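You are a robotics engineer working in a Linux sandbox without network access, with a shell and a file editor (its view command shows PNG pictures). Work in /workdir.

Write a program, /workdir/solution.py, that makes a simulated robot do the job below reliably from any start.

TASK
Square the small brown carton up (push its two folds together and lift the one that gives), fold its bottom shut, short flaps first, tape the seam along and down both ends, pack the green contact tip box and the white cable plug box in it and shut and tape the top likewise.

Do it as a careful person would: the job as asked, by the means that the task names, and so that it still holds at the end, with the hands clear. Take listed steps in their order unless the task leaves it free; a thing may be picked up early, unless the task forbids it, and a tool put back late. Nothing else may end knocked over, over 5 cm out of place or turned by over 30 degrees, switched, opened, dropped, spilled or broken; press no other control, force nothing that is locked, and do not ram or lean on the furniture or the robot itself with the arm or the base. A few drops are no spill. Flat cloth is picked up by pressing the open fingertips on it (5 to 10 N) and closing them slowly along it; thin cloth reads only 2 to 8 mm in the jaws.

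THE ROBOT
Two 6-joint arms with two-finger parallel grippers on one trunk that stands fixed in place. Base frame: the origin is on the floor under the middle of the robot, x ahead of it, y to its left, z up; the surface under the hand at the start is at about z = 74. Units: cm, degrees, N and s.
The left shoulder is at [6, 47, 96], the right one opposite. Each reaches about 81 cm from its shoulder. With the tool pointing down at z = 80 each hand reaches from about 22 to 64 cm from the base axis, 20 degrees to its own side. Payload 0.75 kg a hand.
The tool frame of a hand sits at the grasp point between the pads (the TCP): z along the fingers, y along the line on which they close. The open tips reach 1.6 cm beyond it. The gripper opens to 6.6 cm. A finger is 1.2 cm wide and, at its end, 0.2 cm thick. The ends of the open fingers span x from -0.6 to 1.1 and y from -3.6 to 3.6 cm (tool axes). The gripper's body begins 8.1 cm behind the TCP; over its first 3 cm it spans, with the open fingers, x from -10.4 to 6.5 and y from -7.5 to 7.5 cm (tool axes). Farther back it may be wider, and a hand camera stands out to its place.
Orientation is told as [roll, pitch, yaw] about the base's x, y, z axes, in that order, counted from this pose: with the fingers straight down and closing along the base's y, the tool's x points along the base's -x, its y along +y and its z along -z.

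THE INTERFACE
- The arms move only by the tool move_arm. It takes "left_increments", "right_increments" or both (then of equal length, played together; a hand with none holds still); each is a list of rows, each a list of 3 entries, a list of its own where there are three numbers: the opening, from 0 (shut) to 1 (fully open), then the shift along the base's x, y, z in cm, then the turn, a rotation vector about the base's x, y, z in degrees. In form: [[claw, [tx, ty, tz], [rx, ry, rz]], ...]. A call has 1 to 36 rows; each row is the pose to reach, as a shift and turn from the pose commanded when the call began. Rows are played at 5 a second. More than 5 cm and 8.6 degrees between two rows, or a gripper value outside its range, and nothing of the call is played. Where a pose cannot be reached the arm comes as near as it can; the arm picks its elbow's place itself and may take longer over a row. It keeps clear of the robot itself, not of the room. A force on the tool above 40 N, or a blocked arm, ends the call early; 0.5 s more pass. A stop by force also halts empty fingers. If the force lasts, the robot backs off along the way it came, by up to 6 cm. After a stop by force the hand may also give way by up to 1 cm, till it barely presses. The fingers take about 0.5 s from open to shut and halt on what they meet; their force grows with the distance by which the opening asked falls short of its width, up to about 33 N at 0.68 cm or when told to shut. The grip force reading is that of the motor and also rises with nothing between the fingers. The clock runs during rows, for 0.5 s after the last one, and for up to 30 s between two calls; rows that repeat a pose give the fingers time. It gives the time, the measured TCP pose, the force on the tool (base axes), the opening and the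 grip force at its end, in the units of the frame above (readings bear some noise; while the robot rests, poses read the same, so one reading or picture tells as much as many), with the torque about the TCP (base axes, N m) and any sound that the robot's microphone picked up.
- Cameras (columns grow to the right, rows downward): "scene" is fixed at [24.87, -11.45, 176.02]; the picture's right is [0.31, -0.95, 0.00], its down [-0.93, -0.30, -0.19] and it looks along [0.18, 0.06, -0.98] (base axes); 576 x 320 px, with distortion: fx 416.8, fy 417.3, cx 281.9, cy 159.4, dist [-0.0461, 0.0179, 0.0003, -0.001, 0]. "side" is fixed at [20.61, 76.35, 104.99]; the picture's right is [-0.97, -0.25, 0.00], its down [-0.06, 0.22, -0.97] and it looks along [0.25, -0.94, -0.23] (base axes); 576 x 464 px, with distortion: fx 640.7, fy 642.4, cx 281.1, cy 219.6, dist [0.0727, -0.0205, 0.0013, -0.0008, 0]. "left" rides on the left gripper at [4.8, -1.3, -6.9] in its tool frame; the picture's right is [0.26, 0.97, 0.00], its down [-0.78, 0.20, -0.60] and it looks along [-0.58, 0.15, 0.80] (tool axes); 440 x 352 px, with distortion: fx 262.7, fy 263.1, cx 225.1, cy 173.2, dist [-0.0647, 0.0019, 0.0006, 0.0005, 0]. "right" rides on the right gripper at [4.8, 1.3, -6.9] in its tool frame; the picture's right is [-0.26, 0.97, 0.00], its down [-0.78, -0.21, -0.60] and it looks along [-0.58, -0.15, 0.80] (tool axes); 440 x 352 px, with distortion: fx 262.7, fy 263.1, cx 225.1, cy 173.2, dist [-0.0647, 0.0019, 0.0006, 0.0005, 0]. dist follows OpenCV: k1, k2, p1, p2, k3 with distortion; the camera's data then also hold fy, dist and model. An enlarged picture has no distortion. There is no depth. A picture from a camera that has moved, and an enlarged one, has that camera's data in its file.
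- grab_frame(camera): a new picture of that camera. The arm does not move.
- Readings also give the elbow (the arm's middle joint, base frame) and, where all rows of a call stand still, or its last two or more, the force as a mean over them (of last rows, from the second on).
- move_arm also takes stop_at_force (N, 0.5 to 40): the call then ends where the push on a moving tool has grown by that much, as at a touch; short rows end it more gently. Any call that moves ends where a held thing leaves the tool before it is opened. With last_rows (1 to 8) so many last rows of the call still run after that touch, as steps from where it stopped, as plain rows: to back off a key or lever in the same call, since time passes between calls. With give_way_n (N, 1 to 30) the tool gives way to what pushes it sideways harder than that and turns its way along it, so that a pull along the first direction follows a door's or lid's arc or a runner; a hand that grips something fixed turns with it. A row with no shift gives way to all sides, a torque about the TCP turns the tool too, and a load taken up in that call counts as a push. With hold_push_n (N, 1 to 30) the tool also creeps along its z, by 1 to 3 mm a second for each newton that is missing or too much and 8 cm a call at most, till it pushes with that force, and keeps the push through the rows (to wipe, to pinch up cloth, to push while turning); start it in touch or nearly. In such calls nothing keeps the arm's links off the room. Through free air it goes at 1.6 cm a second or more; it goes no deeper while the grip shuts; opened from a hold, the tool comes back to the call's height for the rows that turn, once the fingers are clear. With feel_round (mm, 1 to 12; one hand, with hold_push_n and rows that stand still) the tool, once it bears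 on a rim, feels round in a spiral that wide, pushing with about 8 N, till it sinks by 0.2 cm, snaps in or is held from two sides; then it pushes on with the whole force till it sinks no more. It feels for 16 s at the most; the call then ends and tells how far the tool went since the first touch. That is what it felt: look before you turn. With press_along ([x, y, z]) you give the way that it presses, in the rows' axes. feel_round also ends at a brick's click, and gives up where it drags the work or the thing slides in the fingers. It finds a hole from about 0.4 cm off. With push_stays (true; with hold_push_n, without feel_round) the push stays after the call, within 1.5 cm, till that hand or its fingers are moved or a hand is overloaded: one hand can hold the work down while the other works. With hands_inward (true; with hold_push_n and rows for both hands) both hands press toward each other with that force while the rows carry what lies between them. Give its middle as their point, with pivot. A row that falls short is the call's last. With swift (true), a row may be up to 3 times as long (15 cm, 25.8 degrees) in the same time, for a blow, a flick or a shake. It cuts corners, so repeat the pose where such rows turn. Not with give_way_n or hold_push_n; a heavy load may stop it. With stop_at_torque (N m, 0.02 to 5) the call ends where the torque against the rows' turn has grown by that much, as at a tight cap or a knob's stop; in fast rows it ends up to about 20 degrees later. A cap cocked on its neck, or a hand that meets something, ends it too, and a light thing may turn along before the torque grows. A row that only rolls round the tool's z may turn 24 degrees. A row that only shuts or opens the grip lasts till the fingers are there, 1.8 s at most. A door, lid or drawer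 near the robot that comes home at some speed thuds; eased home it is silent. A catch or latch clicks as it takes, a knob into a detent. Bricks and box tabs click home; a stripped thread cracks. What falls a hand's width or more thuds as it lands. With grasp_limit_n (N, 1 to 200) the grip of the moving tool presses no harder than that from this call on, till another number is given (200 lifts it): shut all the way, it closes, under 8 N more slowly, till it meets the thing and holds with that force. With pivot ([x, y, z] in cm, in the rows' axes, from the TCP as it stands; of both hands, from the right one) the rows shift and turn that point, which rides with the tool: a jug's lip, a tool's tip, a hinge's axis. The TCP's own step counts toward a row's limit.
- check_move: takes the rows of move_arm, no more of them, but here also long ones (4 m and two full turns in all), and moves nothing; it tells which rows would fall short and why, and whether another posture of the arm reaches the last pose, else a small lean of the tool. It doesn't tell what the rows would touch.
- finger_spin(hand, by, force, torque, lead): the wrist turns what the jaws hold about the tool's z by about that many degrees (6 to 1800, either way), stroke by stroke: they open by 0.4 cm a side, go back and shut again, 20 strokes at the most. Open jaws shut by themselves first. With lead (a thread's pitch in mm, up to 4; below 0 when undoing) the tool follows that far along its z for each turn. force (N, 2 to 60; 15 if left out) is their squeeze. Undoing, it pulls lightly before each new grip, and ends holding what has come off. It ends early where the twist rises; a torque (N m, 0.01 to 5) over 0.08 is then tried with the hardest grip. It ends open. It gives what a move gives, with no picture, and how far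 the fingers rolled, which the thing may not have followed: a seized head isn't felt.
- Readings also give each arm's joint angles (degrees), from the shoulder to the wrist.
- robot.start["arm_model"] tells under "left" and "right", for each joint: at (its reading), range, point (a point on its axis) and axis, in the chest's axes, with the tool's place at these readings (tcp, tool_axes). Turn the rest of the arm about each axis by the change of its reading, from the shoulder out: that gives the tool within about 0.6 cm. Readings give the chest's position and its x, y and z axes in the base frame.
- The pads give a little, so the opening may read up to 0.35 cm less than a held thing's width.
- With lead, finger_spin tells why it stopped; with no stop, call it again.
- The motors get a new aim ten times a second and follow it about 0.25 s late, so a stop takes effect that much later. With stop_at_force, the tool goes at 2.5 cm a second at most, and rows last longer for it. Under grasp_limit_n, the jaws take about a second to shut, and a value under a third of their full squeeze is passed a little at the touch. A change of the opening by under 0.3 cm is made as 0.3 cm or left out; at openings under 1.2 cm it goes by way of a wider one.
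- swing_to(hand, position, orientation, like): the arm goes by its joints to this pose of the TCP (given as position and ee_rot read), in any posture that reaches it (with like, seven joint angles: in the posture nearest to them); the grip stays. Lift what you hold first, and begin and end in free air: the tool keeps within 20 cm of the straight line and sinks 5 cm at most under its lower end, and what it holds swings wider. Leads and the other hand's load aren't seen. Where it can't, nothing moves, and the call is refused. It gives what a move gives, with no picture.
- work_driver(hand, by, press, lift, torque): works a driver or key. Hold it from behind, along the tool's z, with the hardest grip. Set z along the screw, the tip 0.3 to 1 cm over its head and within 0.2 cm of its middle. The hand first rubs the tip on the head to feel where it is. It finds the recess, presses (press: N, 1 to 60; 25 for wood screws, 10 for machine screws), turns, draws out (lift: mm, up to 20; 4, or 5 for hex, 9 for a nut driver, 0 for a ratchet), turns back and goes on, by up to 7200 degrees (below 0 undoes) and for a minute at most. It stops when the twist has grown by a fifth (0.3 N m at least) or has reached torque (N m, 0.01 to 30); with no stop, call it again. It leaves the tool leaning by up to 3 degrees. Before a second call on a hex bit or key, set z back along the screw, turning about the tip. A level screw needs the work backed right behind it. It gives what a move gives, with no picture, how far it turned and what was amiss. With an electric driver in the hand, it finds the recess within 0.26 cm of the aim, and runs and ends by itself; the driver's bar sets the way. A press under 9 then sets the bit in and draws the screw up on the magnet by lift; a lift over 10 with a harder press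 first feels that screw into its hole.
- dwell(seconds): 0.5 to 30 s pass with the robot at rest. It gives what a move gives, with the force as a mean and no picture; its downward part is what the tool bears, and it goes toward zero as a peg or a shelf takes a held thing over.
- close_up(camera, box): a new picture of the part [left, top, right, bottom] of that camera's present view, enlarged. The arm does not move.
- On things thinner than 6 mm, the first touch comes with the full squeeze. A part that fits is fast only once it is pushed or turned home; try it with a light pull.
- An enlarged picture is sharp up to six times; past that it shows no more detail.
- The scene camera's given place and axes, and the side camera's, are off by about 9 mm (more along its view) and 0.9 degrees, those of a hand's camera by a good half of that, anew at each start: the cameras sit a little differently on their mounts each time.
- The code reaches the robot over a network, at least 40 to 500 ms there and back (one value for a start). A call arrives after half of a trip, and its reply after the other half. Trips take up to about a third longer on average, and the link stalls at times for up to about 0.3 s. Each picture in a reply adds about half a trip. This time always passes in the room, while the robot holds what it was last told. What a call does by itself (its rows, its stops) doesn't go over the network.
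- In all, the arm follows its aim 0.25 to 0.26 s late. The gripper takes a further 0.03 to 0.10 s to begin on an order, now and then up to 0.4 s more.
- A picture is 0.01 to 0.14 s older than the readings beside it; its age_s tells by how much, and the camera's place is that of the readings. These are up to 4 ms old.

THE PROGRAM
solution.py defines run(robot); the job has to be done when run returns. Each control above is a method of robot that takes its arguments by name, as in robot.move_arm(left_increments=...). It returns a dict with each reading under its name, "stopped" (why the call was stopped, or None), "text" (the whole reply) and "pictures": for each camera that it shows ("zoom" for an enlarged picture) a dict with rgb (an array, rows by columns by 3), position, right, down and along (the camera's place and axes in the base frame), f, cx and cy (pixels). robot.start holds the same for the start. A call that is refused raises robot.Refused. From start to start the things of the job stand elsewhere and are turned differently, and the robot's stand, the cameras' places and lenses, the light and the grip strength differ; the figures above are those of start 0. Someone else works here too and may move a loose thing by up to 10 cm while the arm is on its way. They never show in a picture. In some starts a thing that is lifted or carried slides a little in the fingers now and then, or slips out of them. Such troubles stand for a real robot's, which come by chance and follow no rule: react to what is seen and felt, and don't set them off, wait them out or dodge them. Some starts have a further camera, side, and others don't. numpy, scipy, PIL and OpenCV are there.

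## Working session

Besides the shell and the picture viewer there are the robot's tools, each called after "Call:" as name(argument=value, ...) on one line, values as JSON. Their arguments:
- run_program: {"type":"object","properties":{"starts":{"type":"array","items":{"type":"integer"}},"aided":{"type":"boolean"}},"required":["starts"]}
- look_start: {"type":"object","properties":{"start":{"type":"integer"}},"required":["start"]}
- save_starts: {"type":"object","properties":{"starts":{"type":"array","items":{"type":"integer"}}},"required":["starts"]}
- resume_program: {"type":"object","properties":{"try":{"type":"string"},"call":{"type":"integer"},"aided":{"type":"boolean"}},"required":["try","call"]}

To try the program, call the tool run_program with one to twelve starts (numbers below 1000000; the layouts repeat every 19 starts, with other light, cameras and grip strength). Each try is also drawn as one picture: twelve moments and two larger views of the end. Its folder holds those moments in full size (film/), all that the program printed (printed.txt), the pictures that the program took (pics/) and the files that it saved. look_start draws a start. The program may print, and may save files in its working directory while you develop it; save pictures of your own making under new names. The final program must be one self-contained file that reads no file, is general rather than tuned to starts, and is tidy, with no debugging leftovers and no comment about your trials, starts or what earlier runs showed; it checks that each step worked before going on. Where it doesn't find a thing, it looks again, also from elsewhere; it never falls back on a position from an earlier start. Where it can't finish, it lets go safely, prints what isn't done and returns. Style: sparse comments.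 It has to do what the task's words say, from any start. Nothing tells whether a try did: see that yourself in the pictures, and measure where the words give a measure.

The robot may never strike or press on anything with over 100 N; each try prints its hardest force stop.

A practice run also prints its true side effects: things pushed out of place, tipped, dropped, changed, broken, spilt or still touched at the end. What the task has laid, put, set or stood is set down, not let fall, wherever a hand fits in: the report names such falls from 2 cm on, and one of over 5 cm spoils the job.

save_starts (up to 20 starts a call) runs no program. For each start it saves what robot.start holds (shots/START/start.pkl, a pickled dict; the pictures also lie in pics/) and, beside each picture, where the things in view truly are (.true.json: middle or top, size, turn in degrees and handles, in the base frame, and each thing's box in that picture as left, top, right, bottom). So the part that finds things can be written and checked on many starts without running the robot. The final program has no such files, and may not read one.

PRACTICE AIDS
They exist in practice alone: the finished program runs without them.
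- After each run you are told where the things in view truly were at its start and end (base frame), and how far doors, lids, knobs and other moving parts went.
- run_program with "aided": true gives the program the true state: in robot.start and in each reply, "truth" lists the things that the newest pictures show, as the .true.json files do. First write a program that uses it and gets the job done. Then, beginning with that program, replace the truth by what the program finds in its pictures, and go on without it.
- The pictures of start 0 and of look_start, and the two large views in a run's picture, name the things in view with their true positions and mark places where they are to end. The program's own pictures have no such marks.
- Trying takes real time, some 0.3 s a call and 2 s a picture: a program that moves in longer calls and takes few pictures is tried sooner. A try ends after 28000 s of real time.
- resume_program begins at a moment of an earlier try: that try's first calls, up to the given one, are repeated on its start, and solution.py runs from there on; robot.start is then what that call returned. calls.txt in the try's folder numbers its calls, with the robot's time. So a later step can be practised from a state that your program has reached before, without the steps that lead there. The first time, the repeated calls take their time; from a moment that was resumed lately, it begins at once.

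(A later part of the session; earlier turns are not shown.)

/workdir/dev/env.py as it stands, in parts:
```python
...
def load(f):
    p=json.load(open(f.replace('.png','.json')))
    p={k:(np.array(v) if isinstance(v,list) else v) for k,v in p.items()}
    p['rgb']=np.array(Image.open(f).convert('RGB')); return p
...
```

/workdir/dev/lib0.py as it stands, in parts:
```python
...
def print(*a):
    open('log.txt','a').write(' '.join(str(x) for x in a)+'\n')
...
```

```bash
cd /workdir && cat src/d_job.py src/dev_head.py dev/build.sh dev/mock.py dev/env.py
```

```text
# ---------------------------------------------------------------- the job

BOXES = (WHITE_BOX, GREEN_BOX)
YAWS = {FLAT: range(-130, -49, 4), GREEN_BOX: range(-90, 90, 9), WHITE_BOX: range(-90, 90, 9), GUN: range(-60, 61, 6)}
# Hand-camera views for calibration: azimuth from the arm's own, lean, roll, distance.
SURVEY = {"left": [(-60, 55, -120, 34), (-50, 45, 165, 34), (-20, 35, -75, 34), (0, 15, -60, 28), (50, 25, 0, 34), (20, 55, -135, 34)],
          "right": [(-90, 45, -135, 34), (-30, 50, -120, 34), (-60, 0, -150, 28), (90, 45, 120, 34), (30, 55, 165, 34), (10, 40, -150, 28)]}


def on_table(place, height=0.0):
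    return vec(place[0], place[1], TABLE + height)


def looking(point, R, distance):
    """Pose from which the hand's camera sees the point between the open fingers."""
    return Pose(point - R @ (distance * vec(-0.42, 0, 0.9) + vec(4.8, 0, -6.9)), R, OPEN)


class Job:
    def __init__(self, robot):
        self.arms = Arms(robot)
        self.eyes = Eyes(self.arms)
        self.left, self.right = self.arms.left, self.arms.right
        self.places = {}

    # ------------------------------------------------------------ looking about

    def rest(self, *hands, floor=95):
        self.arms.travel({hand: Pose(vec(24, -55 * hand.side, 110), aim(0, 10), OPEN) for hand in hands}, floor)

    def search(self, thing):
        """Find a thing anywhere on the table: from overhead, then with the hands' cameras."""
        last = self.places.get(thing)
        guess = spot(self.eyes.view("scene"), thing, YAWS[thing], last)
        if guess is not None:
            place = self.eyes.locate(thing, guess, [self.eyes.place(self.eyes.shoot_round(thing.at(guess)))])
            if place is not None:
                return place
        hand = self.left if thing in BOXES else self.right
        for ahead, aside in ((42, 0), (45, 20), (42, -15), (45, 40)):
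            point = vec(ahead, hand.shoulder[1] + aside * hand.side, TABLE)
            self.arms.travel({hand: looking(point, aim(bearing(point - hand.shoulder), 10), 42)}, 95)
            view = self.eyes.view(hand.name)
            guess = spot(view, thing, YAWS[thing], last)
            place = None if guess is None else self.eyes.locate(thing, guess, [view])
            if place is not None:
                return place
        raise Trouble(f"cannot find the {thing.name}")

    def glance(self, thing, hand=None):
        """Bring a thing's place up to date. False if it is no longer where it was."""
        last = self.places[thing]
        views = [self.eyes.view(hand.name)] if hand else []
        for _ in range(2):
            place = self.eyes.locate(thing, last, views) if views else None
            if place is not None or len(views) > bool(hand):
                break
            views.append(self.eyes.place(self.eyes.shoot_round(thing.at(last))))
        if place is None:
            self.rest(self.left, self.right)
            self.places[thing] = self.search(thing)
            return False
        self.places[thing] = place
        return np.linalg.norm(place[:2] - last[:2]) < 1.2 and abs(place[2] - last[2]) < 6

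    def survey(self):
        for hand in (self.left, self.right):
            self.arms.swing(hand, hand.solve(shifted(hand.goal, 3 * Z), hand.q))
        self.rest(self.left, self.right)
        for _ in range(3):
            self.places = {thing: self.search(thing) for thing in (FLAT, *BOXES)}
            if self.calibrate():
                break
        else:
            raise Trouble("the hands' cameras do not agree with the overhead one")
        self.places[GUN] = self.search(GUN)
        self.rest(self.left, self.right)
        self.lay_out()

    def calibrate(self):
        shots = [self.eyes.shoot_round(thing.at(place)) for thing, place in self.places.items()]
        flat, along = on_table(self.places[FLAT]), heading(self.places[FLAT][2])
        middles = {self.left: (flat - 12 * along + sum(on_table(self.places[box]) for box in BOXES)) / 3,
                   self.right: flat + 8.5 * along}
        for hand, middle in middles.items():
            for azimuth, lean, roll, distance in SURVEY[hand.name]:
                R = aim(bearing(middle - hand.shoulder) + hand.side * azimuth, lean, hand.side * roll)
                pose = hand.raised(looking(middle, R, distance), 88)
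                if hand.plan([pose])[0] > 3:
                    self.arms.travel({hand: pose}, 88)
                    shots.append(self.eyes.shoot(hand.name))
            self.rest(hand, floor=90)
        agreed = self.eyes.calibrate(shots, self.places)
        self.left.restart()
        self.right.restart()
        return agreed

    def lay_out(self):
        """Choose where on the table each stage of the work is done."""
        view = self.eyes.view("scene")
        colours = view.from_above(TABLE)
        taken = view.fill([solid for thing in (FLAT, *BOXES) for solid in thing.at(self.places[thing])])
        covered = cv2.dilate(sample(taken.astype(np.uint8), view.project(MAP + TABLE * Z)), np.ones((7, 7), np.uint8)) > 0
        top = blobs(closed(colours.blue | covered, 7), 7)[0]
        middle = top[:, (MAP[0, :, 1] > -45) & (MAP[0, :, 1] < 25)]
        self.edge = np.percentile(MAP[middle.argmax(axis=0), 0, 0][middle.any(axis=0)], 30)
        self.free = (top | colours.white) & (MAP[..., 0] > self.edge + 1) & (MAP[..., 0] < self.edge + 34)

        x = max(42, self.edge + 12)
        gun_side = np.vstack(GUN.at(self.places[GUN]))[:, 1].max()
        in_reach = self.left.shoulder[1] - 7.4 - np.sqrt(58.5 ** 2 - (x - self.left.shoulder[0]) ** 2)
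        self.flat_place = vec(x, max(gun_side + 54, in_reach) - 12, -90)
        x = max(39, self.edge + 11)
        self.work_place = vec(x, -10, -52)
        self.pack_place = vec(x, max(-10, self.left.shoulder[1] - np.sqrt(61 ** 2 - (x - self.left.shoulder[0]) ** 2)), -58)

    # ------------------------------------------------------------ boxes

    def box_grips(self, box, place, leans, tilts=(0,)):
        for tilt in tilts:
            for lean in leans:
                for yaw in sorted((place[2], place[2] + 180), key=lambda yaw: abs(wrap(yaw + 35))):
                    R = rot(heading(yaw), tilt) @ aim(yaw, lean)
                    yield Pose(on_table(place, box.size[2] - 0.9), R, OPEN)

    def pick_box(self, box, leans, tilts=(0,)):
        """Take a box by its long sides; returns the grip."""
        hand = self.left
        for _ in range(5):
            def plan():
                return hand.choose([shifted(grip, 8 * Z, OPEN), grip] for grip in self.box_grips(box, self.places[box], leans, tilts))

            self.arms.travel({hand: plan()}, 82)
            if not self.glance(box, hand):
                continue
            grip = min(self.box_grips(box, self.places[box], leans, tilts), key=lambda g: np.abs(g.R - hand.goal.R).sum())
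            self.arms.move({hand: shifted(grip, 3 * Z)})
            self.arms.settle(hand)
            self.arms.move({hand: grip}, 1.0)
            if hand.at.p[2] - grip.p[2] < 0.8 and abs(self.arms.grip(hand, 0) - box.size[1]) < 0.5:
                hand.load = (2 * Z, np.zeros(3))
                return grip
            self.arms.grip(hand, OPEN)
            self.arms.move({hand: shifted(grip, 8 * Z)})
        raise Trouble(f"cannot take hold of the {box.name}")

    def room_for(self, box):
        """The nearest place where a box is out of the way and easy to pack from."""
        flat = np.vstack(FLAT.at(self.places[FLAT]) + FLAT.at(self.flat_place))
        squaring = Thing("", "", block((-18, 30), (-14, 14), (0,)), block((-25, 0), (-3.5, 3.5), (0,))).at(self.flat_place)
        working = [drum(17, (0,)) + on_table(self.work_place)] + TUBE.at(self.pack_place)
        others = [other.at(self.places[other])[0] for other in BOXES if other is not box]
        blocked = ~self.free | footprint([flat] + squaring + working + others, 1.0)
        x, y, yaw = self.places[box]
        moves = np.hypot(MAP[..., 0] - x, MAP[..., 1] - y)
        length, width = box.size[:2] / 2
        options = []
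        for turned in (yaw, *range(-90, 90, 15)):
            grip = next(self.box_grips(box, (0, 0, turned), [20]))
            reach = np.linalg.norm(MAP + grip.p - WRIST * grip.R[:, 2] - self.left.shoulder, axis=2)
            needs = Thing("", "", box.solids[0], block((-2, 2), (-width - 1.7, width + 1.7), (0,))).at((0, 0, turned))
            cost = moves + abs(wrap(turned - yaw, 180)) / 20 + 400 * share(blocked, stencil(needs, 0.4)) + 100 * (reach > 58)
            options.append((cost.min(), vec(*MAP.reshape(-1, 3)[cost.argmin()][:2], turned)))
        return min(options, key=lambda option: option[0])[1]

    def clear_boxes(self):
        hand = self.left
        for _ in range(3):
            for box in sorted(BOXES, key=lambda box: -self.places[box][1]):
                room = self.room_for(box)
                if np.linalg.norm(room[:2] - self.places[box][:2]) < 1.5 and abs(wrap(room[2] - self.places[box][2], 180)) < 20:
                    continue
                grip = self.pick_box(box, (0, 15, 25), (0, 8, -8, 15, -15, 22, -22))
                lean = np.degrees(np.arccos(np.clip(-grip.R[2, 0] * 0 + np.hypot(*grip.R[:2, 0]), 0, 1)))
                path = hand.choose([shifted(grip, 6 * Z), shifted(down, 6 * Z), shifted(down, -0.2 * Z)]
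                                   for down in self.box_grips(box, self.room_for(box), [lean]))
                self.arms.move({hand: path[:2]})
                self.arms.move({hand: path[2]}, 1.0)
                hand.load = None
                self.arms.grip(hand, OPEN)
                self.arms.move({hand: path[1]})
                self.places[box] = vec(*path[2].p[:2], bearing(path[2].R[:, 1]) - 90)
                self.glance(box, hand)
        self.rest(hand, floor=88)

    # ------------------------------------------------------------ squaring up

    def slide_flat(self):
        """Press on the flat carton with the open fingertips and slide it to its place."""
        hand = self.right

        def pressing(place, lean, height):
            return by_tip(on_table(place, height) + 14 * heading(place[2]), aim(place[2] + 180, lean), OPEN)

        for _ in range(5):
            start, end = self.places[FLAT], self.flat_place
            if np.abs(start - end)[:2].max() < 1.2 and abs(start[2] - end[2]) < 3:
                return
            way = [start + (end - start) * part for part in np.linspace(0, 1, 5)]
            path = hand.choose([pressing(start, lean, 6)] + [pressing(place, lean, 1.1) for place in way] for lean in (0, 15, 30))
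            self.arms.travel({hand: path}, 82)
            if not self.glance(FLAT):
                continue
            self.arms.move({hand: shifted(path[1], 1.5 * Z)})
            self.arms.move({hand: path[1:]}, 1.0, 3, push={hand: (-5 * Z, TIP * Z)})
            self.arms.move({hand: shifted(path[-1], 6 * Z)})
            self.places[FLAT] = end
            self.glance(FLAT)
        raise Trouble("cannot slide the flat carton into place")

    def square_up(self):
        left, right = self.left, self.right
        for _ in range(4):
            self.slide_flat()
            x, y, yaw = self.places[FLAT]
            along = heading(yaw)
            near_fold, hinge = on_table((x, y)) - 12.07 * along, on_table((x, y)) + 12.3 * along

            def stop(lean, back=0.0, up=0.0):
                R = aim(yaw, lean)
                return Pose(near_fold - back * along + (up + 0.1) * Z - R @ vec(0.6 * (lean < 0) + 0.5, 0, TIP), R, 4.0)

            def pusher(angle, back=0.0, up=0.0):
                fold = hinge + 17 * (cos(angle) * along + sin(angle) * Z)
                return by_tip(fold + (back + 0.6) * along + (up + 0.2) * Z, aim(yaw + 180, 20), 4.0)

            self.arms.travel({left: [stop(15, 2, 5), stop(15), stop(50)], right: [pusher(0, 2, 5), pusher(0), pusher(40)]}, 82)
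            if not self.glance(FLAT):
                continue
            self.arms.move({left: stop(15, 1.5, 1), right: pusher(0, 1.5, 1)})
            self.arms.settle(left, right)
            self.arms.move({left: stop(15, 1.5), right: pusher(0, 1.5)}, 1.0)
            probe("down")
            for force in (5, 15, 22, 28):
                push = {left: (force * along, TIP * Z), right: (-force * along, TIP * Z)}
                self.arms.move({left: [stop(15)] * 2, right: [pusher(0)] * 2}, 1.0, push=push)
                probe(force)
            for angle, force in ((4, 26), (8, 20), (15, 12), (25, 8), (40, 5)):
                push = {left: (force * along, TIP * Z), right: (-force * along, TIP * Z)}
                self.arms.move({left: [stop(15)] * 2, right: [pusher(angle, 0, -0.5)] * 2}, 1.0, push=push)
                probe((angle, force), True)
            return


TUBE = Thing("carton", "brown", block((-12.35, 12.35), (-8.75, 8.75), (0, 27.1)))
# ---- dev
import json, pickle, base64, time, traceback, zlib
np.set_printoptions(precision=2, suppress=True, linewidth=200)
MOCK=globals().get('MOCK',False)
def log(*a):
    open('log.txt','a').write(' '.join(f'{x:.2f}' if isinstance(x,(float,np.floating)) else str(x) for x in a)+'\n')
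class Spy:
    "counts calls, logs odd replies"
    def __init__(s,robot,n=0): s.r=robot; s.n=n; s.start=robot.start; s.Refused=robot.Refused; s.truth=robot.start.get('truth'); s.last={}
    def __getattr__(s,name):
        if name.startswith('__'): raise AttributeError(name)
        def f(**kw):
            try: r=getattr(s.r,name)(**kw)
            except s.r.Refused as e:
                log('  refused',name,str(e)[:200]); s.n+=1; raise
            s.n+=1
            if r.get('truth'): s.truth=r['truth']
            if name in('move_arm','swing_to','dwell'):
                s.last=r
                extra=[l for l in r['text'].split('\n') if l and not l.startswith(('clock','left_','right_','chest','left joints','right joints','stops so far'))]
                if extra: log('  >>',s.n,' | '.join(extra)[:200])
            return r
        return f
def things(t):
    if isinstance(t,dict): t=t.get('things',t)
    return {x['name'].replace('small brown carton','c').replace(' bottom flap','B').replace(' top flap','T').replace(' wall','W').replace('c ','').strip():x for x in t or []}
def tell(t,skip=('shirt','cloth','leaflet','box','gun','rag','towel','inside')):
    T=things(t); W=[T[n]['now'] if n!='backW' else 180-T[n]['now'] for n in ('leftW','rightW','backW') if n in T]
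    return (f'W{W[0]:.1f} ' if W else '')+' '.join(f"{n}:{x['now']:.0f}" if 'now' in x else f"{n}:{x.get('centre',x.get('top'))} y{x.get('yaw')} t{x.get('tilt')}" for n,x in sorted(T.items()) if not any(k in n for k in skip) and abs(x.get('now',2))>1.5 and n[-1]!='W')
JOB=None
def errs(h): return f"{h.name[0]}{h.at.p-h.goal.p}"
def probe(tag,pic=False,cam='scene'):
    r=JOB.arms.robot
    if pic: r.grab_frame(camera=cam)
    log('  ',r.n,tag,errs(JOB.left),errs(JOB.right),tell(r.truth) if pic else '')
_travel=Arms.travel
def _travel2(self,paths,*a,**k):
    _travel(self,paths,*a,**k)
    for h in paths:
        d=np.abs(h.q-h.motors-h.offsets).max()
        if d>4: log('  !! posture',self.robot.n,h.name,h.q,h.motors)
Arms.travel=_travel2
_cal=Eyes.calibrate
def _cal2(self,shots,places):
    pickle.dump({'shots':[(s[0],{k:v for k,v in s[1].__dict__.items() if k!='colours'},s[2]) for s in shots],'places':list(places.values())},open('cal.pkl','wb'))
    ok=_cal(self,shots,places); log('  cal',ok,len(shots),self.arms.left.offsets,self.arms.right.offsets); return ok
Eyes.calibrate=_cal2
TN={'flat carton':'c','tape gun':'red tape gun'}
_loc=Eyes.locate
def _loc2(self,thing,guess,views,*a,**k):
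    p=_loc(self,thing,guess,views,*a,**k); t=things(self.arms.robot.truth).get(TN.get(thing.name,thing.name)); e=''
    if t and p is not None and 'centre' in t:
        c=vec(*t['centre'])+(rot(Z,t['yaw'])@vec(3.45,1.07,0) if thing is GUN else 0); e=np.r_[p[:2]-c[:2],wrap(p[2]-t['yaw'],180)]
    log('  see',self.arms.robot.n,thing.name[:5],p if p is not None else f'None near {guess}',e); return p
Eyes.locate=_loc2
NAMED={n:v for n,v in globals().items() if isinstance(v,Thing)}
def dump(job):
    hs=[{k:(tuple(v) if isinstance(v,Pose) else v) for k,v in h.__dict__.items()} for h in (job.left,job.right)]
    o=job.eyes.overhead[1]; o={k:(v[:1,:1] if k=='rgb' else v) for k,v in o.__dict__.items() if k!='colours'}
    inv={v:n for n,v in NAMED.items()}
    d={k:v for k,v in job.__dict__.items() if k not in('arms','eyes','left','right','places')}
    return zlib.compress(pickle.dumps((hs,job.eyes.corrections,o,{inv[t]:p for t,p in job.places.items()},d,job.arms.robot.n)))
def restore(robot,b):
    hs,cor,o,pl,d,n=pickle.loads(zlib.decompress(b)); job=Job.__new__(Job); job.__dict__.update(d); job.places={NAMED[k]:v for k,v in pl.items()}
    A=job.arms=Arms.__new__(Arms); A.robot=Spy(robot,n); A.heard=''
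    for x in hs:
        h=Hand.__new__(Hand); h.__dict__.update({k:(Pose(*v) if k in('reading','command','goal') else v) for k,v in x.items()}); setattr(A,h.name,h); setattr(job,h.name,h)
    E=job.eyes=Eyes.__new__(Eyes); E.arms=A; E.corrections=cor; v=View.__new__(View); v.__dict__.update(o); E.overhead=('scene',v,None); return job
def mark(name):
    open(f'state_{name}.bin','wb').write(dump(JOB)); log('MARK',name,JOB.arms.robot.n)
def run(robot):
    global JOB
    JOB=restore(robot,base64.b64decode(STATE)) if STATE else Job(Spy(robot))
    try:
        for i,s in enumerate(STEPS):
            t0=time.process_time(); eval(s if '(' in s else s+'()',globals(),{n:getattr(JOB,n) for n in dir(JOB)})
            mark(''.join(c for c in s if c.isalnum() or c=='_'))
            if s=='survey': log('  lay',JOB.edge,JOB.flat_place,JOB.work_place,JOB.pack_place)
    except Exception as e: log('FAILED',traceback.format_exc()[-500:] if not isinstance(e,Trouble) else str(e))
#!/bin/bash
# build.sh "step step ..." [rundir mark] ; extra dev code in /tmp/extra.py
cd /workdir
{ cat src/[a-z]_*.py src/dev_head.py; [ -f /tmp/extra.py ] && cat /tmp/extra.py
python3 - "$@" <<'P'
import sys,base64,glob
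print('STEPS =',sys.argv[1].split())
if len(sys.argv)>2:
    d=glob.glob('runs/'+sys.argv[2])[0]; print('STATE =',base64.b64encode(open(f'{d}/state_{sys.argv[3]}.bin','rb').read()))
    sys.stderr.write(f"resume {d} call {[l for l in open(d+'/log.txt') if l.startswith('MARK '+sys.argv[3]+' ')][-1].split()[2]}\n")
else: print('STATE = None')
P
} > solution.py; python3 -m py_compile solution.py
"""mock.py start : dry run of solution.py on ideal arms with a flat-shaded static world"""
import sys,os,pickle,json,glob
os.makedirs('/tmp/mock',exist_ok=True); os.chdir('/tmp/mock'); open('log.txt','w')
exec(open('/workdir/dev/env.py').read())
class Mock:
    class Refused(Exception): pass
    def __init__(s,st):
        s.start=pickle.load(open(f'/workdir/shots/{st}/start.pkl','rb')); s.T=tr(st); s.n=0
        s.h={n:Hand(n,s.start) for n in('left','right')}; s.p={n:h.reading for n,h in s.h.items()}; s.w={n:6.6 for n in s.h}; s.q={n:h.motors for n,h in s.h.items()}
        s.start['truth']=list(s.T.values()); s.rows=0; s.trace=[]
        s.mount={n:(s.p[n].R.T@View(s.start['pictures'][n]).axes,(View(s.start['pictures'][n]).position-s.p[n].p)@s.p[n].R) for n in s.h}
        s.world=[(c,(205,170,125)) for c in FLAT.at(flat(s.T))]+[(t.at([*s.T[t.name]['centre'][:2],s.T[t.name]['yaw']])[0],c) for t,c in((GREEN_BOX,(60,160,90)),(WHITE_BOX,(235,235,235)))]
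        g=s.T.get('red tape gun') or {'centre':[46,-55,77],'yaw':5}; c=vec(*g['centre'])+rot(Z,g['yaw'])@vec(3.45,1.07,0)
        s.world+=[(k,(200,50,50)) for k in GUN.at([c[0],c[1],g['yaw']])]
    def reply(s):
        r={'stopped':None,'text':'','pictures':{}}
        for n,h in s.h.items():
            r[n+'_position']=s.p[n].p; r[n+'_ee_rot']=Rotation.from_matrix(s.p[n].R@DOWN.T).as_euler('xyz',degrees=True)
            r[n+'_joint angles']=np.insert(s.q[n],2,0); r[n+'_grip_width']=s.w[n]; r[n+'_ft_force']=np.zeros(3); r[n+'_moment']=np.zeros(3); r[n+'_finger_force']=0
        return r
    def move_arm(s,**k):
        for n,h in s.h.items():
            rows=k.get(n+'_increments')
            if not rows: continue
            assert 1<=len(rows)<=36; last=p0=s.p[n]; s.rows+=len(rows)
            for c,t,r in rows:
                P=Pose(p0.p+t,from_rotvec(r)@p0.R); assert steps_between(last,P,5,8.6)==1 and 0<=c<=1.0001; q=h.solve(P,s.q[n]); s.q[n]=s.q[n] if q is None else q
                if q is None or (q<LIMITS[:,0]).any() or (q>LIMITS[:,1]).any(): open('log.txt','a').write(f'MOCK {n} bad pose {P.p} q {q}\n')
                last=P
            s.p[n]=last; s.w[n]=c*6.6
        return s.reply()
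    def swing_to(s,hand,position,orientation,like):
        s.p[hand]=Pose(vec(*position),Rotation.from_euler('xyz',orientation,degrees=True).as_matrix()@DOWN); s.q[hand]=s.h[hand].solve(s.p[hand],np.delete(like,2)); return s.reply()
    def dwell(s,**k): return s.reply()
    def pic(s,cam,box=None):
        p=dict(s.start['pictures'][cam])
        if cam in s.h:
            A=s.p[cam].R@s.mount[cam][0]; p.update(right=A[:,0],down=A[:,1],along=A[:,2],position=s.p[cam].p+s.p[cam].R@s.mount[cam][1])
        if box is not None:
            k=min(576/(box[2]-box[0]),320/(box[3]-box[1])); p.update(f=p['f']*k,fy=None,dist=None,cx=288+(p['cx']-(box[0]+box[2])/2)*k,cy=160+(p['cy']-(box[1]+box[3])/2)*k)
        v=View(p); im=np.zeros_like(p['rgb']); im[:]=(85,120,165)
        im=cv2.resize(im,None,fx=4,fy=4)
        for sol,c in s.world: cv2.fillConvexPoly(im,cv2.convexHull((((v.project(sol)+.5)*4-.5)*16).astype(np.int32)),c,cv2.LINE_8,4)
        p['rgb']=cv2.resize(im,v.size,interpolation=cv2.INTER_AREA); return p
    def grab_frame(s,camera): return {'pictures':{camera:s.pic(camera)},'text':'','truth':list(s.T.values())}
    def close_up(s,camera,box): return {'pictures':{'zoom':s.pic(camera,box)},'text':'','truth':list(s.T.values())}
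if __name__=='__main__':
    for st in sys.argv[1:]:
        G={'MOCK':True,'__name__':'solution'}; exec(open('/workdir/solution.py').read(),G); m=Mock(int(st)); G['run'](m); open('log.txt','a').write(f'== {st} rows {m.rows}\n')
    print(open('log.txt').read())
import glob,json,pickle,re,sys
for _f in sorted(glob.glob('/workdir/src/[a-z]_*.py')): exec(open(_f).read())
from PIL import Image
np.set_printoptions(precision=2, suppress=True, linewidth=200)
def load(f):
    p=json.load(open(f.replace('.png','.json')))
    p={k:(np.array(v) if isinstance(v,list) else v) for k,v in p.items()}
    p['rgb']=np.array(Image.open(f).convert('RGB')); return p
def tr(i):
    T={}
    for f in glob.glob(f'/workdir/shots/{i%19}/pics/000_*.true.json'):
        t=json.load(open(f)); t=t if isinstance(t,list) else t['things']
        for x in t: T[x['name']]=x
    return T
def draw(view,solids,col=(255,255,0),im=None):
    im=view.rgb.copy() if im is None else im
    for c in solids: cv2.polylines(im,[cv2.convexHull((view.project(c)*16).astype(np.int32))],True,col,1,cv2.LINE_AA,4)
    return im
def sheet(ims,cols,f='/workdir/m1.png',s=1):
    ims=[cv2.resize(i,None,fx=s,fy=s,interpolation=cv2.INTER_AREA) for i in ims]
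    h=max(i.shape[0] for i in ims); w=max(i.shape[1] for i in ims); W=np.zeros((h*((len(ims)+cols-1)//cols),w*cols,3),np.uint8)
    for k,i in enumerate(ims): W[k//cols*h:k//cols*h+i.shape[0],k%cols*w:k%cols*w+i.shape[1]]=i
    cv2.imwrite(f,W[...,::-1])
S0=pickle.load(open('/workdir/shots/0/start.pkl','rb')); HL,HR=Hand('left',S0),Hand('right',S0)
def flat(T):
    "front wall centre and yaw of the flat carton from truth"
    n='small brown carton'
    if n in T: return vec(*T[n]['centre'][:2],T[n]['yaw'])
    ax=[T[k]['axis'] for k in (n+' back bottom flap',) if k in T]+[[-T[k]['axis'][1],T[k]['axis'][0]] for k in (n+' back wall',) if k in T]
    yaw=bearing(np.mean([a[:2] for a in ax],0)); return vec(*(vec(*T[n+' back wall']['centre'])-17*heading(yaw))[:2],yaw)
```

```bash
cd /workdir && for r in 013 017 019 020; do echo "=== $r"; awk '/^def run/{f=1} f' runs/${r}_start0/solution.py | head -60; done; ls runs/020_start0 | head -20
```

```text
=== 013
def run(robot):
    b=Bot(robot)
    a=hd(-86); C=V(47.4,-6.7,74); FL=C-12*a; H=C+12*a; FR=C+29*a
    op=3.6
    def cup(p,lean):
        R=aim(94,lean,90); low=R[:,1]*np.sign(-R[2,1])
        return (p-low*op/2-R[:,2]*0.8,R,op/6.61)
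    b.go(left=(FL+X*0.5-1.5*a+Z*0.5,aim(-90,48),0.3),right=cup(FR+a*2+Z*8,35))
    b.go(right=cup(FR+a*1.5+Z*0.2,35))
    b.go(right=cup(FR-a*1.0+Z*0.6,35),v=1); b.show()
    b.grab('side'); tell(b)
    def fold(t,d=1.5): 
        t=np.radians(t); F=H+17*(a*np.cos(t)+Z*np.sin(t))
        return F+unit(FL-F)*d+Z*1.0
    b.go(right=[cup(fold(t),35) for t in (5,10,15,20,25,35,45)],v=1); b.show()
    b.grab('side'); tell(b)
    for t in (60,75,90):
        b.go(right=cup(fold(t,0.5)-Z*1.5,40),v=1); b.show(t)
        b.grab('side'); tell(b)
    b.mark('90')
    b.go(right=cup(fold(100,0.5)-Z*1.5,40),v=1); b.show(100)
    b.grab('side'); tell(b)
    b.go(right=[cup(fold(t,-1),40) for t in (80,60,50)],v=1); b.show(t)
    b.go(right=cup(fold(50,-5),40))
    b.grab('side'); tell(b)
=== 017
def run(robot):
    b=Bot(robot)
    a=hd(-87); u=hd(3); C=V(47.4,-6.5,74); FL=C-12*a; H=C+12*a
    b.go(left=[(V(33,20,92),),(V(33,35,100),)])
    p0=b.cmd['right'][0]
    def arc(t): t=np.radians(t); return 17*(a*np.cos(t)+Z*np.sin(t))
    for t in (110,125,140,150):
        b.go(right=(p0+arc(t)-arc(93)+Z*1.0,),v=0.8); b.show(t,'right')
        b.grab('side'); tell(b)
    b.mark('over')
    for t in (130,110,90):
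        b.go(right=(p0+arc(t)-arc(93)+Z*4.0+a*1,),v=0.8); b.show(t,'right')
        b.grab('side'); tell(b)
    b.go(right=(b.pos('right')+V(0,-8,4),),v=0.5); b.grab('side'); tell(b,'rel2')
=== 019
def run(robot):
    b=Bot(robot)
    c0=V(47.7,-5,82.85); M0=rot(Z,2); c1=V(41,-10,93)
    b.go(right=(b.pos('right')+V(-4,-6,8),))
    p,R,g=flapgrip(c0,M0,back=6)
    W=[flapgrip(c0,M0)]+[flapgrip(c0+(c1-c0)*V(t/90,t/90,min(1,t/30)),rot(Z,2-t*92/90)@rot(Y,t)) for t in range(10,91,10)]
    k=branches('right',[(p+V(0,-10,10),R),(p,R)]+W)[0][2]
    swing(b,'right',p+V(0,-10,10),R,k)
    b.go(right=(p,R,1)); b.show('pre','right'); b.grab('side'); tell(b)
    b.go(right=flapgrip(c0,M0,g=1),v=1.5); b.show('in','right')
    b.go(right=flapgrip(c0,M0,g=0),n=3); b.show('shut','right'); b.grab('side'); tell(b)
    for i in range(3):
        b.go(right=W[1+3*i:4+3*i]); b.show('rot','right'); b.grab('side'); tell(b)
    b.go(right=flapgrip(V(41,-10,87),rot(Z,-90)@rot(Y,90)),v=0.8); b.show('down','right'); b.grab('side'); tell(b)
    b.go(right=(None,None,0.6),n=3)
    b.go(right=(b.cmd['right'][0]+Z*7,)); b.grab('side'); tell(b)
    b.grab('scene'); tell(b)
    b.mark('up')
=== 020
def run(robot):
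    b=Bot(robot)
    c0=V(47.7,-5,82.85); M0=rot(Z,2); c1=V(41,-4,92)
    b.go(right=(b.pos('right')+V(-4,-6,8),))
    p,R,g=flapgrip(c0,M0,back=6)
    W=[flapgrip(c0,M0)]+[flapgrip(c0+(c1-c0)*V(t/90,t/90,min(1,t/30)),rot(Z,2-t*2/90)@rot(Y,t)) for t in range(10,91,10)]
    k=branches('right',[(p+V(0,-10,10),R),(p,R)]+W)[0][2]
    swing(b,'right',p+V(0,-10,10),R,k)
    b.go(right=[(p,R,1),flapgrip(c0,M0,g=1)],v=1.5)
    b.go(right=flapgrip(c0,M0,g=0),n=3)
    b.go(right=W[1:])
    b.go(right=flapgrip(V(41,-4,87.3),rot(Y,90)),v=0.8); b.show('down','right')
    b.go(right=(None,None,0.6),n=3)
    b.go(right=[(b.cmd['right'][0]+V(0,-3,6),),(V(42,-28,105),)])
    b.grab('scene'); tell(b); T=b.T
    for n in T:
        if 'W' in n or n[-1]=='B': print(n,T[n]['centre'],T[n].get('pivot'),T[n].get('axis'))
    b.mark('up')
    s={'left':-1,'right':1}
    c=V(*T['inside']['top']); a=hd(T['c']['yaw']); c[2]=92.6
    def tip(h,d,z,lean):
        R=aim(T['c']['yaw']+(180 if h=='right' else 0),lean); return (c+s[h]*a*(11.9-d)+Z*z-1.6*R[:,2],R,0)
    path=[(-6,12,40),(-3,5.5,40),(3.5,4.2,40),(4.7,0.5,40),(4.2,-2.5,35),(3.2,-4.5,33)]
    for h in HANDS:
        ps=[tip(h,*x) for x in path]; r=branches(h,ps); print([x[:3] for x in r]); swing(b,h,*ps[0][:2],r[0][2])
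    for x in path[1:]:
        b.go(left=tip('left',*x),right=tip('right',*x),v=1.0); b.show(x); b.grab('scene'); tell(b)
    b.grab('side')
    b.go(left=tip('left',-3,6,40),right=tip('right',-3,6,40),v=1.5); b.grab('scene'); tell(b); b.grab('side')
    b.mark('short')
calls.txt
film
film.png
log.txt
pics
printed.txt
solution.py
```

View /workdir/start0/pics/000_scene.png

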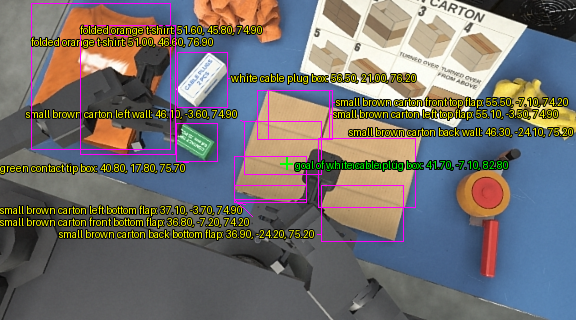

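```bash
cd /workdir && for r in 022 027 035 036 037; do echo "=== $r"; awk '/^def run/{f=1} f' runs/${r}_start0/solution.py | head -70; done; grep -n "def flapgrip" -A8 runs/020_start0/solution.py
```

```text
=== 022
def run(robot):
    b=Bot(robot)
    b.go(left=(b.pos('left')+V(0,5,5),),right=(b.pos('right')+V(0,-2,10),))
    b.grab('scene'); tell(b); c,y=cstate(b); a=hd(y); u=hd(y+90); print(c,y)
    Hn=c+8.55*u
    def A(phi,g,back=0,dz=0):
        M=rot(a,phi); R=aim(y,75)
        return (Hn+M@(-9.3*a+Z*6-R[:,2]*back)+Z*dz,M@R,g)
    print(A(30,0)[0]-A(0,0)[0])
    def Bp(s,z):
        R=rot(u,10)@aim(y+90+180,0); return (c-3.5*u+s*a+Z*z-1.6*R[:,2],R,0)
    print(Bp(0,0)[1][:,2])
    ps=[A(0,1,7),A(0,1),A(20,0),A(45,0)]; r=branches('left',ps); print([x[:3] for x in r]); swing(b,'left',*ps[0][:2],r[0][2])
    ps=[Bp(0,12),Bp(-5.5,4),Bp(-5.5,-1),Bp(5.5,-1)]; r=branches('right',ps); print([x[:3] for x in r]); swing(b,'right',*ps[0][:2],r[0][2])
    b.go(left=[A(0,0.7,7),A(0,0.7)]); b.go(left=A(0,0),n=3); b.show('pinch','left'); b.grab('side'); tell(b)
    b.go(left=A(25,0,dz=-1),w=4); b.show('twist','left'); b.grab('side'); tell(b)
    b.mark('twist')
    b.go(right=[Bp(-5.5,5),Bp(-5.5,-1.7)],v=1.5); b.show('X'); b.grab('side'); tell(b)
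    b.go(right=[Bp(-5.5,5),Bp(5.5,5)],v=1.5); b.grab('side'); tell(b)
    b.go(right=[Bp(5.5,-1.7)],v=1.5); b.show('Y'); b.grab('side'); tell(b)
    b.go(left=A(40,0,dz=-1),w=4); b.show('twist','left'); b.grab('side'); tell(b)
    b.go(right=[Bp(5.5,12)],v=1.5); b.grab('scene'); tell(b)
    b.mark('ratchet')
=== 027
def run(robot):
    b=Bot(robot)
    c=V(39.6,-5.2,92.65); y=-95
    def A(c,y,side,phi,g,back=0,dz=0,lean=75):
        a=hd(y); u=hd(y+90); M=rot(a,phi*side); R=aim(y,lean)
        return (c+side*8.55*u+M@(-9.3*a+Z*6-R[:,2]*back)+Z*dz,M@R,g)
    b.go(right=(b.pos('right')+V(-3,-8,2),))
    b.go(left=[A(c,y,1,55,0,dz=-.5),A(c,y,1,78,0)],w=4); b.show('twist','left'); b.grab('scene'); tell(b)
    b.go(left=A(c,y,1,40,0),w=4); b.go(left=A(c,y,1,40,0.3),n=2); b.go(left=[A(c,y,1,40,0.3,7),(V(38,22,104),aim(-60,50),1)]); b.grab('scene'); tell(b)
    c,y=cstate(b); c[2]=87.6
    def Q(c,yaw,g,up=0): 
        R=aim(yaw,0); return (c+hd(yaw-90)*8.7+Z*(12.2+up),R,g)
    c1=V(42,-9,90.5); y1=-50
    W=[Q(c,y,0.6,6),Q(c,y,0.6)]; W2=[Q(c+Z*3,y,0)]+[Q(c+Z*3+(c1-c-Z*3)*t,y+(y1-y)*t,0) for t in np.linspace(.1,1,10)]
    sw(b,'right',W+W2)
    b.go(right=W); b.go(right=(None,None,0),n=3); b.go(right=W2)
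    b.go(right=Q(V(42,-9,87.6),y1,0),v=0.8); b.go(right=(None,None,0.6),n=3)
    b.go(right=[(b.cmd['right'][0]+V(0,0,6),),(V(34,-32,106),)])
    b.grab('scene'); tell(b); c,y=cstate(b); print(c,y)
    b.mark('yawed')
    ps=[A(c,y,-1,0,.7,7),A(c,y,-1,0,.7)]+[A(c,y,-1,t,0) for t in (20,40,60,78,60,40)]
    sw(b,'left',ps); b.go(left=ps[:2]); b.go(left=(None,None,0),n=3)
    b.go(left=ps[2:6],w=4); b.show('twist','left'); b.grab('scene'); tell(b)
    b.go(left=ps[6:],w=4); b.go(left=(None,None,0.3),n=2); b.go(left=A(c,y,-1,40,.3,7)); b.go(left=(b.cmd['left'][0]+V(0,5,6),))
    b.grab('scene'); tell(b); c,y=cstate(b); print(c,y)
    b.mark('creased')
    f=hd(y); l=hd(y+90)
    def Rh(t,up=0,r=6.5):
        R=aim(y+90,45); t=np.radians(t); return (c+5*f-l*(8.5-r*np.sin(t))+Z*(r*np.cos(t)+up+0.3)-1.6*R[:,2],R,0)
    def Lh(t,up=0,r=6.2,s=-3):
        R=aim(y,45); t=np.radians(t); T1=c+s*f+l*(8.5-r*np.sin(t))+Z*(r*np.cos(t)+up+0.3)
        return (T1-3.45*l-1.6*R[:,2],R,1)
    tr=[(0,6),(0,0),(30,0),(50,0),(70,0),(85,0),(90,-1),(90,-1),(90,-1)]
    tl=[(10,8),(10,2),(25,0),(30,0),(40,0),(55,0),(70,0,5.8),(85,0,5.3),(90,-2.5,5.1)]
    sw(b,'left',[Lh(*t) for t in tl]); sw(b,'right',[Rh(*t) for t in tr])
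    for i in (0,3,6):
        b.go(left=[Lh(*t) for t in tl[i:i+3]],right=[Rh(*t) for t in tr[i:i+3]],v=1); b.show('fold'); b.grab('scene'); tell(b); b.grab('side')
    b.go(right=[Rh(90,3),Rh(0,5)]); b.show('off'); b.grab('scene'); tell(b); b.grab('side')
    b.mark('shut')
=== 035
def run(robot):
    b=Bot(robot)
    c=V(43.6,-6.1,92.9); s=hd(130); w=np.cross(Z,s); y=-49; l=-w; F=np.column_stack([s,w,Z])
    d=V(0,-0.11,0); dr=V(-.85,0,1.76)
    def G(a,z,ph):
        p,R,g=gun(V(0,0,0),s,ph); M=Rot.from_rotvec(np.radians(F@dr)).as_matrix()
        return (c+F@(V(a,0,z)+d)+M@p,M@R,0)
    def step(a,z,ph,tag=''):
        q0=joints(b.r,'right'); b.go(right=G(a,z,ph),v=0.5,w=2); b.zoom_at('side',c+s*12-Z*2,30); return gshow(b,(a,z,ph),c,s,q0)
    for a,z,ph in ((14,3,-56),(13.5,4,-58),(12.5,3.5,-58),(11.7,2.5,-58),(11.7,1,-58),(11.7,-0.5,-58)):
        P,M=step(a,z,ph); dr[0]-=0.6*np.degrees(M[2,2]); dr[2]-=0.6*np.degrees(-M[0,2]); d[1]-=0.6*P[1]
    print(d,dr)
    b.mark('down')
    for a,z,ph in ((13,-0.5,-48),(14,-0.5,-38),(15,-0.5,-28),(16,-0.5,-18),(18,-0.5,-8),(20,-0.5,2),(22,-1,5)):
        P,M=step(a,z,ph)
=== 036
def run(robot):
    b=Bot(robot); rng=np.random.default_rng(1); D=[]; h='right'
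    b.go(right=(b.cmd[h][0]+Z*20,))
    swing(b,h,*gun(V(46,-34,96),hd(135),-20)[:2],0)
    for i in range(80):
        q=joints(b.r,h)
        for _ in range(300):
            ro=V(rng.uniform(36,52),rng.uniform(-50,-28),rng.uniform(88,100)); p,R,_=gun(ro,hd(rng.uniform(110,160)),rng.uniform(-60,10))
            R=Rot.from_rotvec(np.radians(rng.uniform(-25,25,3))).as_matrix()@R
            if p[1]>-26 or np.linalg.norm(p-b.cmd[h][0])>18: continue
            r=[x for x in branches(h,[b.cmd[h][:2],(p,R)]) if np.abs(x[3][0]-q).max()<30]
            if r and r[0][0]>10 and r[0][1]>15: break
        else: p,R=b.cmd[h][:2]
        c0=list(b.cmd[h]); b.go(right=(p,R,0),v=1.5,w=4)
        D.append(dict(c0=c0,cmd=list(b.cmd[h]),r={k:v for k,v in b.r.items() if k not in('pictures','truth')}))
        if i%4==0:
            b.grab('scene'); D[-1]['gun']=[x for n,x in things(b).items() if 'gun' in n]
    pickle.dump(D,open('arm.pkl','wb'))
=== 037
def run(robot):
    b=Bot(robot)
    c=V(43.6,-6.1,92.9); s=hd(130); w=np.cross(Z,s); y=-49; l=-w; F=np.column_stack([s,w,Z])
    b.grab('scene'); P,M=gpose(b); Rh=b.ori('right'); rel=(Rh.T@(P-b.pos('right')),Rh.T@M)
    def G(a,z,ph):
        Gm=rot(w,-ph)@np.column_stack([-Z,-s,w]); R=Gm@rel[1].T
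        return (c+F@V(a,0,z)-R@rel[0],R,0)
    def step(a,z,ph,fs=0,fz=0):
        q0=joints(b.r,'right'); t=G(a,z,ph); mv(b,right=t,v=0.5,w=2,load=GUNW,push=s*fs+Z*fz,at=ROLLER); b.zoom_at('side',c+s*12-Z*2,30)
        return gshow(b,f"{(a,z,ph,fs,fz)} e{F.T@(b.pos('right')-t[0])}",c,s,q0)
    for x in ((12,1.4,-56,0,-4),(14.2,0.5,-56),(14.2,-1.5,-56),(13.5,-1.5,-56,-4.5),(13.5,-3.5,-56,-4.5),(13.5,-5.5,-56,-4.5)): step(*x)
    b.mark('down')
    for x in ((13.6,-5,-48),(13.8,-5,-40),(14.5,-5,-32),(15,-5,-24),(16,-5,-16),(17,-5,-8),(19,-5,0),(22,-5,0)): step(*x)
189:def flapgrip(c,M,psi=30,r=7.2,g=0,back=0,s=1,dy=0):
190-    "carton centre c, M = turn from lying pose (tube along +x, bottom at -x)"
191-    R=frame(V(np.cos(np.radians(psi)),s*np.sin(np.radians(psi)),0),x=-s*Y)
192-    return (c+M@(V(-5-r,dy,8.7)-R[:,2]*back),M@R,g)
193-CMD = {"left": [[33.0, 35.0, 100.0], [[-0.241845, 0.707107, 0.664463], [0.241845, 0.707107, -0.664463], [-0.939693, -0.0, -0.34202]], 0], "right": [[47.2961, -3.8462, 81.5733], [[-0.998245, -0.05301, -0.026416], [-0.057558, 0.763135, 0.64367], [-0.013962, 0.644061, -0.764847]], 0.5446293494704992]}
194-
195-N0 = 68
196-CAMS = {'scene': {'position': [24.87, -11.45, 176.02], 'right': [0.3061, -0.952, 0.0], 'down': [-0.9344, -0.3004, -0.1912], 'along': [0.182, 0.0585, -0.9815], 'f': 416.8, 'cx': 281.9, 'cy': 159.4, 'fy': 417.3, 'dist': [-0.0461, 0.0179, 0.0003, -0.001, 0], 'model': 'radial', 'age_s': 0.048}, 'side': {'position': [20.61, 76.35, 104.99], 'right': [-0.9673, -0.2537, 0.0], 'down': [-0.0573, 0.2184, -0.9742], 'along': [0.2472, -0.9423, -0.2258], 'f': 640.7, 'cx': 281.1, 'cy': 219.6, 'fy': 642.4, 'dist': [0.0727, -0.0205, 0.0013, -0.0008, 0], 'model': 'radial', 'age_s': 0.025}}
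197-NOCMD=True; N0=76
```

```bash
cd /workdir && cat runs/037_start0/log.txt | cut -c1-220 | head -50; cat runs/037_start0/printed.txt | head; ls shots | head -30; python3 - <<'P'
import json
t=json.load(open('/workdir/shots/0/pics/000_scene.true.json'))
t=t if isinstance(t,list) else t['things']
for x in t:
    if 'carton' in x['name'] and ('inside' in x['name'] or x['name']=='small brown carton' or 'left wall' in x['name'] or 'front top' in x['name']) or 'box' in x['name'] or 'gun' in x['name']: print(x)
P
```

```text
(12, 1.4, -56, 0, -4) e[ 0.07  0.02 -0.61] roller [11.44  0.1   1.55] pitch 59 tilt 1.1 yaw 0.9 N [ 0.26 -0.77  8.32] w 2.2
(14.2, 0.5, -56, 0, 0) e[ 0.09  0.01 -0.14] roller [14.33 -0.02  0.3 ] pitch 56 tilt 0.2 yaw 0.4 N [ 0.52 -0.95  1.5 ] w 2.17
(14.2, -1.5, -56, 0, 0) e[ 0.03 -0.03  0.25] roller [14.11 -0.2  -1.13] pitch 56 tilt -0.7 yaw 0.0 N [-2.78  3.   -0.79] w 2.17
  >> ['heard: rip']
(13.5, -1.5, -56, -4.5, 0) e[-2.   -1.47 -1.58] roller [13.43 -0.16 -4.73] pitch 48 tilt 0.6 yaw -5.8 N [ 7.11 -0.72 -1.48] w 2.35
  >> ['heard: snap']
(13.5, -3.5, -56, -4.5, 0) e[-2.56 -1.6  -0.65] roller [13.51  0.24 -6.05] pitch 46 tilt 0.7 yaw -8.6 N [ 2.89 -1.34 -1.02] w 2.44
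(13.5, -5.5, -56, -4.5, 0) e[-2.54 -1.56 -0.39] roller [13.44  0.46 -7.73] pitch 46 tilt 0.8 yaw -9.9 N [-0.53  1.56  0.76] w 2.44
MARK down 221 {"left": [[48.0097, -0.7229, 91.7106], [[-0.085625, 0.994522, 0.059955], [0.814665, 0.104528, -0.570434], [-0.573576, 0.0, -0.819152]], 0], "right": [[29.3634, 14.5218, 101.338], [[0.177838, -0.304761, 0.93
(13.6, -5, -48, 0, 0) e[ 0.23  0.04 -1.66] roller [16.47  1.82 -7.9 ] pitch 38 tilt 2.9 yaw -7.1 N [ 1.83 -1.6  -1.77] w 2.44
(13.8, -5, -40, 0, 0) e[ 0.05 -0.17 -1.55] roller [16.2   0.95 -7.25] pitch 31 tilt 2.6 yaw -3.2 N [ 2.36 -1.27 -1.32] w 2.41
(14.5, -5, -32, 0, 0) e[ 0.12 -0.09 -1.51] roller [16.57  0.48 -6.72] pitch 25 tilt 1.5 yaw -1.3 N [ 2.29 -1.69 -1.49] w 2.35
(15, -5, -24, 0, 0) e[-0.03 -0.18 -1.34] roller [16.34 -0.34 -6.11] pitch 18 tilt -0.5 yaw 0.4 N [ 2.07 -2.41 -0.48] w 2.32
(16, -5, -16, 0, 0) e[ 0.12 -0.17 -1.19] roller [17.   -0.36 -5.64] pitch 12 tilt -0.8 yaw 1.3 N [ 3.23 -2.03 -1.35] w 2.29
(17, -5, -8, 0, 0) e[ 0.25 -0.09 -0.86] roller [18.13 -0.39 -5.  ] pitch 3 tilt -1.1 yaw 1.4 N [ 1.85 -1.07 -0.24] w 2.29
(19, -5, 0, 0, 0) e[ 0.23 -0.03 -0.61] roller [19.49 -0.31 -4.53] pitch -3 tilt -1.1 yaw 1.2 N [ 1.32 -1.05 -0.07] w 2.23
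(22, -5, 0, 0, 0) e[ 0.04  0.09 -0.02] roller [21.68 -1.09 -4.13] pitch -1 tilt -3.8 yaw 1.4 N [-0.78  1.5   0.08] w 2.2
0
1
10
11
12
13
14
15
16
17
18
2
3
4
5
6
7
8
9
{'name': 'small brown carton', 'centre': [46.1, -7.1, 74.2], 'size': [24.0, 10.1, 0.4], 'yaw': -90.0, 'tilt': 0, 'foot_top_z': [74.0, 74.3]}
{'name': 'green contact tip box', 'centre': [40.8, 17.8, 75.7], 'size': [10.0, 5.0, 3.5], 'yaw': 77.0, 'tilt': 0, 'foot_top_z': [74.0, 77.5], 'box': [176, 123, 217, 161]}
{'name': 'small brown carton inside', 'top': [41.7, -7.1, 82.8], 'size': [22.8, 15.8], 'yaw': -90.0}
{'name': 'white cable plug box', 'centre': [56.5, 21.0, 76.2], 'size': [12.5, 5.5, 4.5], 'yaw': -20.0, 'tilt': 0, 'foot_top_z': [74.0, 78.5], 'box': [177, 52, 227, 107]}
{'name': 'small brown carton left wall', 'centre': [46.1, -3.6, 74.9], 'moves': 'turns', 'axis': [-1.0, -0.01, 0.0], 'pivot': [46.2, -12.1, 75.0], 'now': 2.0, 'shut_open': [90.0, 0.0], 'box': [244, 121, 321, 174]}
{'name': 'small brown carton front top flap', 'centre': [55.5, -7.1, 74.2], 'handles': [[59.0, -7.0, 74.2]], 'moves': 'turns', 'axis': [0.01, -1.0, 0.0], 'pivot': [51.2, -7.1, 74.2], 'now': 0.0, 'shut_open': [90.0, 0.0], 'box': [268, 90, 332, 139]}
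```

```bash
cd /workdir && cat /tmp/feas.py | cut -c1-260; cat dev/lay.py | head -30; cat /tmp/extra.py 2>/dev/null
```

```text
exec(open('/workdir/dev/env.py').read())
import itertools
from multiprocessing import Pool
for h in (HL,HR): h.q=np.zeros(6)
def m(h,opts):
    best=-99
    for p in opts:
        r,q=h.plan(p); r+=0 if q is None else np.abs(q).max()/60
        best=max(best,r)
        if best>14: break
    return best
def study(a_):
    x,y,yaw=a_; a=heading(yaw); u=heading(yaw+90); out={}
    for nm,zh in (('b',92.65),('t',84.3)):
        c=vec(x,y,zh); o=[]
        SH=[(-3,7,40),(3.5,4.2,40),(3.2,-4.5,33)]
        for h in (HL,HR):
            o.append(m(h,[[by_tip(c+h.side*a*(11.9-d)+Z*z,aim(yaw+(180 if h is HR else 0)+dl,l)) for d,z,l in SH] for dl in (0,-15,15)]))
        for side in (1,-1):
            def A(phi,lean,back=0):
                M=rot(a,phi*side); R=aim(yaw,lean); return Pose(c+side*8.55*u+M@(-9.3*a+Z*6-R[:,2]*back),M@R)
            o.append(m(HL,[[A(0,l,6),A(0,l),A(40,l),A(78,l),A(40,l),A(40,l,6)] for l in (75,85,65,95)]))
        o.append(m(HR,[[by_tip(c-lat*u+s*a+Z*z,R) for s,z in ((-5.5,5),(-5.5,-1.7),(5.5,5),(5.5,-1.7))] for lat,R in ((3.5,rot(u,10)@aim(yaw+270,0)),(1.5,aim(yaw+180,35)))]))
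        o.append(m(HR,[[by_tip(c+5*a-u*(8.5-6.5*sin(t))+Z*6.5*cos(t),aim(yaw+90+dl,45)) for t in (0,45,90)] for dl in (0,20)]))
        o.append(m(HL,[[by_tip(c-s*a+u*(5.05-6*sin(t))+Z*6*cos(t),aim(yaw,45)) for t in (10,50,90)] for s in (3,6)]))
        s=-a; w=np.cross(Z,s)
        def gun(al,z,ph):
            G=rot(w,ph)@np.column_stack([-Z,-s,w]); return Pose(c+s*al+Z*z+G@vec(-18.35,3.3,-.9),G@aim(0,25,180))
        o.append(m(HR,[[gun(*t) for t in ((-16,2,p),(-16,-5,p),(-13.5,-5,p),(-13.5,1,p),(-8,1.7,15),(8,1.7,20),(12,1.7,56),(14,-5,56),(14,-5,40))] for p in (12,3,20)]))
        o.append(m(HL,[[by_tip(c+9*s+6.5*u,aim(yaw+dl,55))] for dl in (-35,-20)]))
        out[nm]=o
    o=[]
    for h in (HL,HR):
        def C(th,sg,r0):
            z=87.6+(79.3-87.6)*th/180+11*sin(th)**.5*(0<th<180); M=rot(a,sg*th)
            R=aim(yaw+(180 if h is HR else 0),90-25*cos(th),180); return by_tip(vec(x,y,z)+h.side*12.3*a,M@R)
        o.append([m(h,[[C(t,sg,0) for t in range(0,181,15)]]) for sg in (1,-1)])
    out['f']=list(np.array(o)[:,np.argmax(np.min(o,0))])
    c=vec(x,y,0)
    out['p']=[m(HL,[[Pose(c+lat*sg*u+Z*z,rot(a,-tl*sg)@aim(yaw,ln)) for z in (97,78.5)] for sg in (1,-1) for ln in (20,10)]) for lat,tl in ((4.5,24),(-1.2,0))]
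    return a_,out
if __name__=='__main__':
    grid=list(itertools.product((38,43,48),range(-24,1,4),range(-75,-29,7)))
    R=Pool(2).map(study,grid); pickle.dump(R,open('/tmp/feas.pkl','wb'))
    print('shortL shortR far near press foldR foldL gun anchor | top | clampL R | pack')
    for x in (38,43,48):
        for (g,o) in sorted([r for r in R if r[0][0]==x],key=lambda r:-min(min(v) for v in r[1].values()))[:5]: print(g,' | '.join(' '.join(f'{v:3.0f}' for v in o[k]) for k in 'btfp'))
import glob
exec(open('/workdir/dev/off.py').read())
ims=[]
for i in range(19):
    p=load(f'shots/{i}/pics/000_scene.png')
    im=ortho(p,V(50,-15,74),-Y,X,130,70,3.4).copy()
    px=lambda x,y:(int((65-(y+15))*3.4),int((35-(x-50))*3.4))
    for x in range(20,81,10):
        for y in range(-70,51,10): cv2.circle(im,px(x,y),3 if (x,y)==(40,0) else 1,(255,255,255) if (x,y)!=(40,0) else (255,0,0),-1)
    cv2.putText(im,str(i),(5,20),0,.7,(255,255,0),2); ims.append(im)
    print(i,np.round(p['position']).astype(int),round(p['f']),'side' if glob.glob(f'shots/{i}/pics/000_side.png') else '',end=' | ')
ims.append(ims[0]*0)
cv2.imwrite('m1.png',np.vstack([np.hstack(ims[k:k+4]) for k in range(0,20,4)])[...,::-1])
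```

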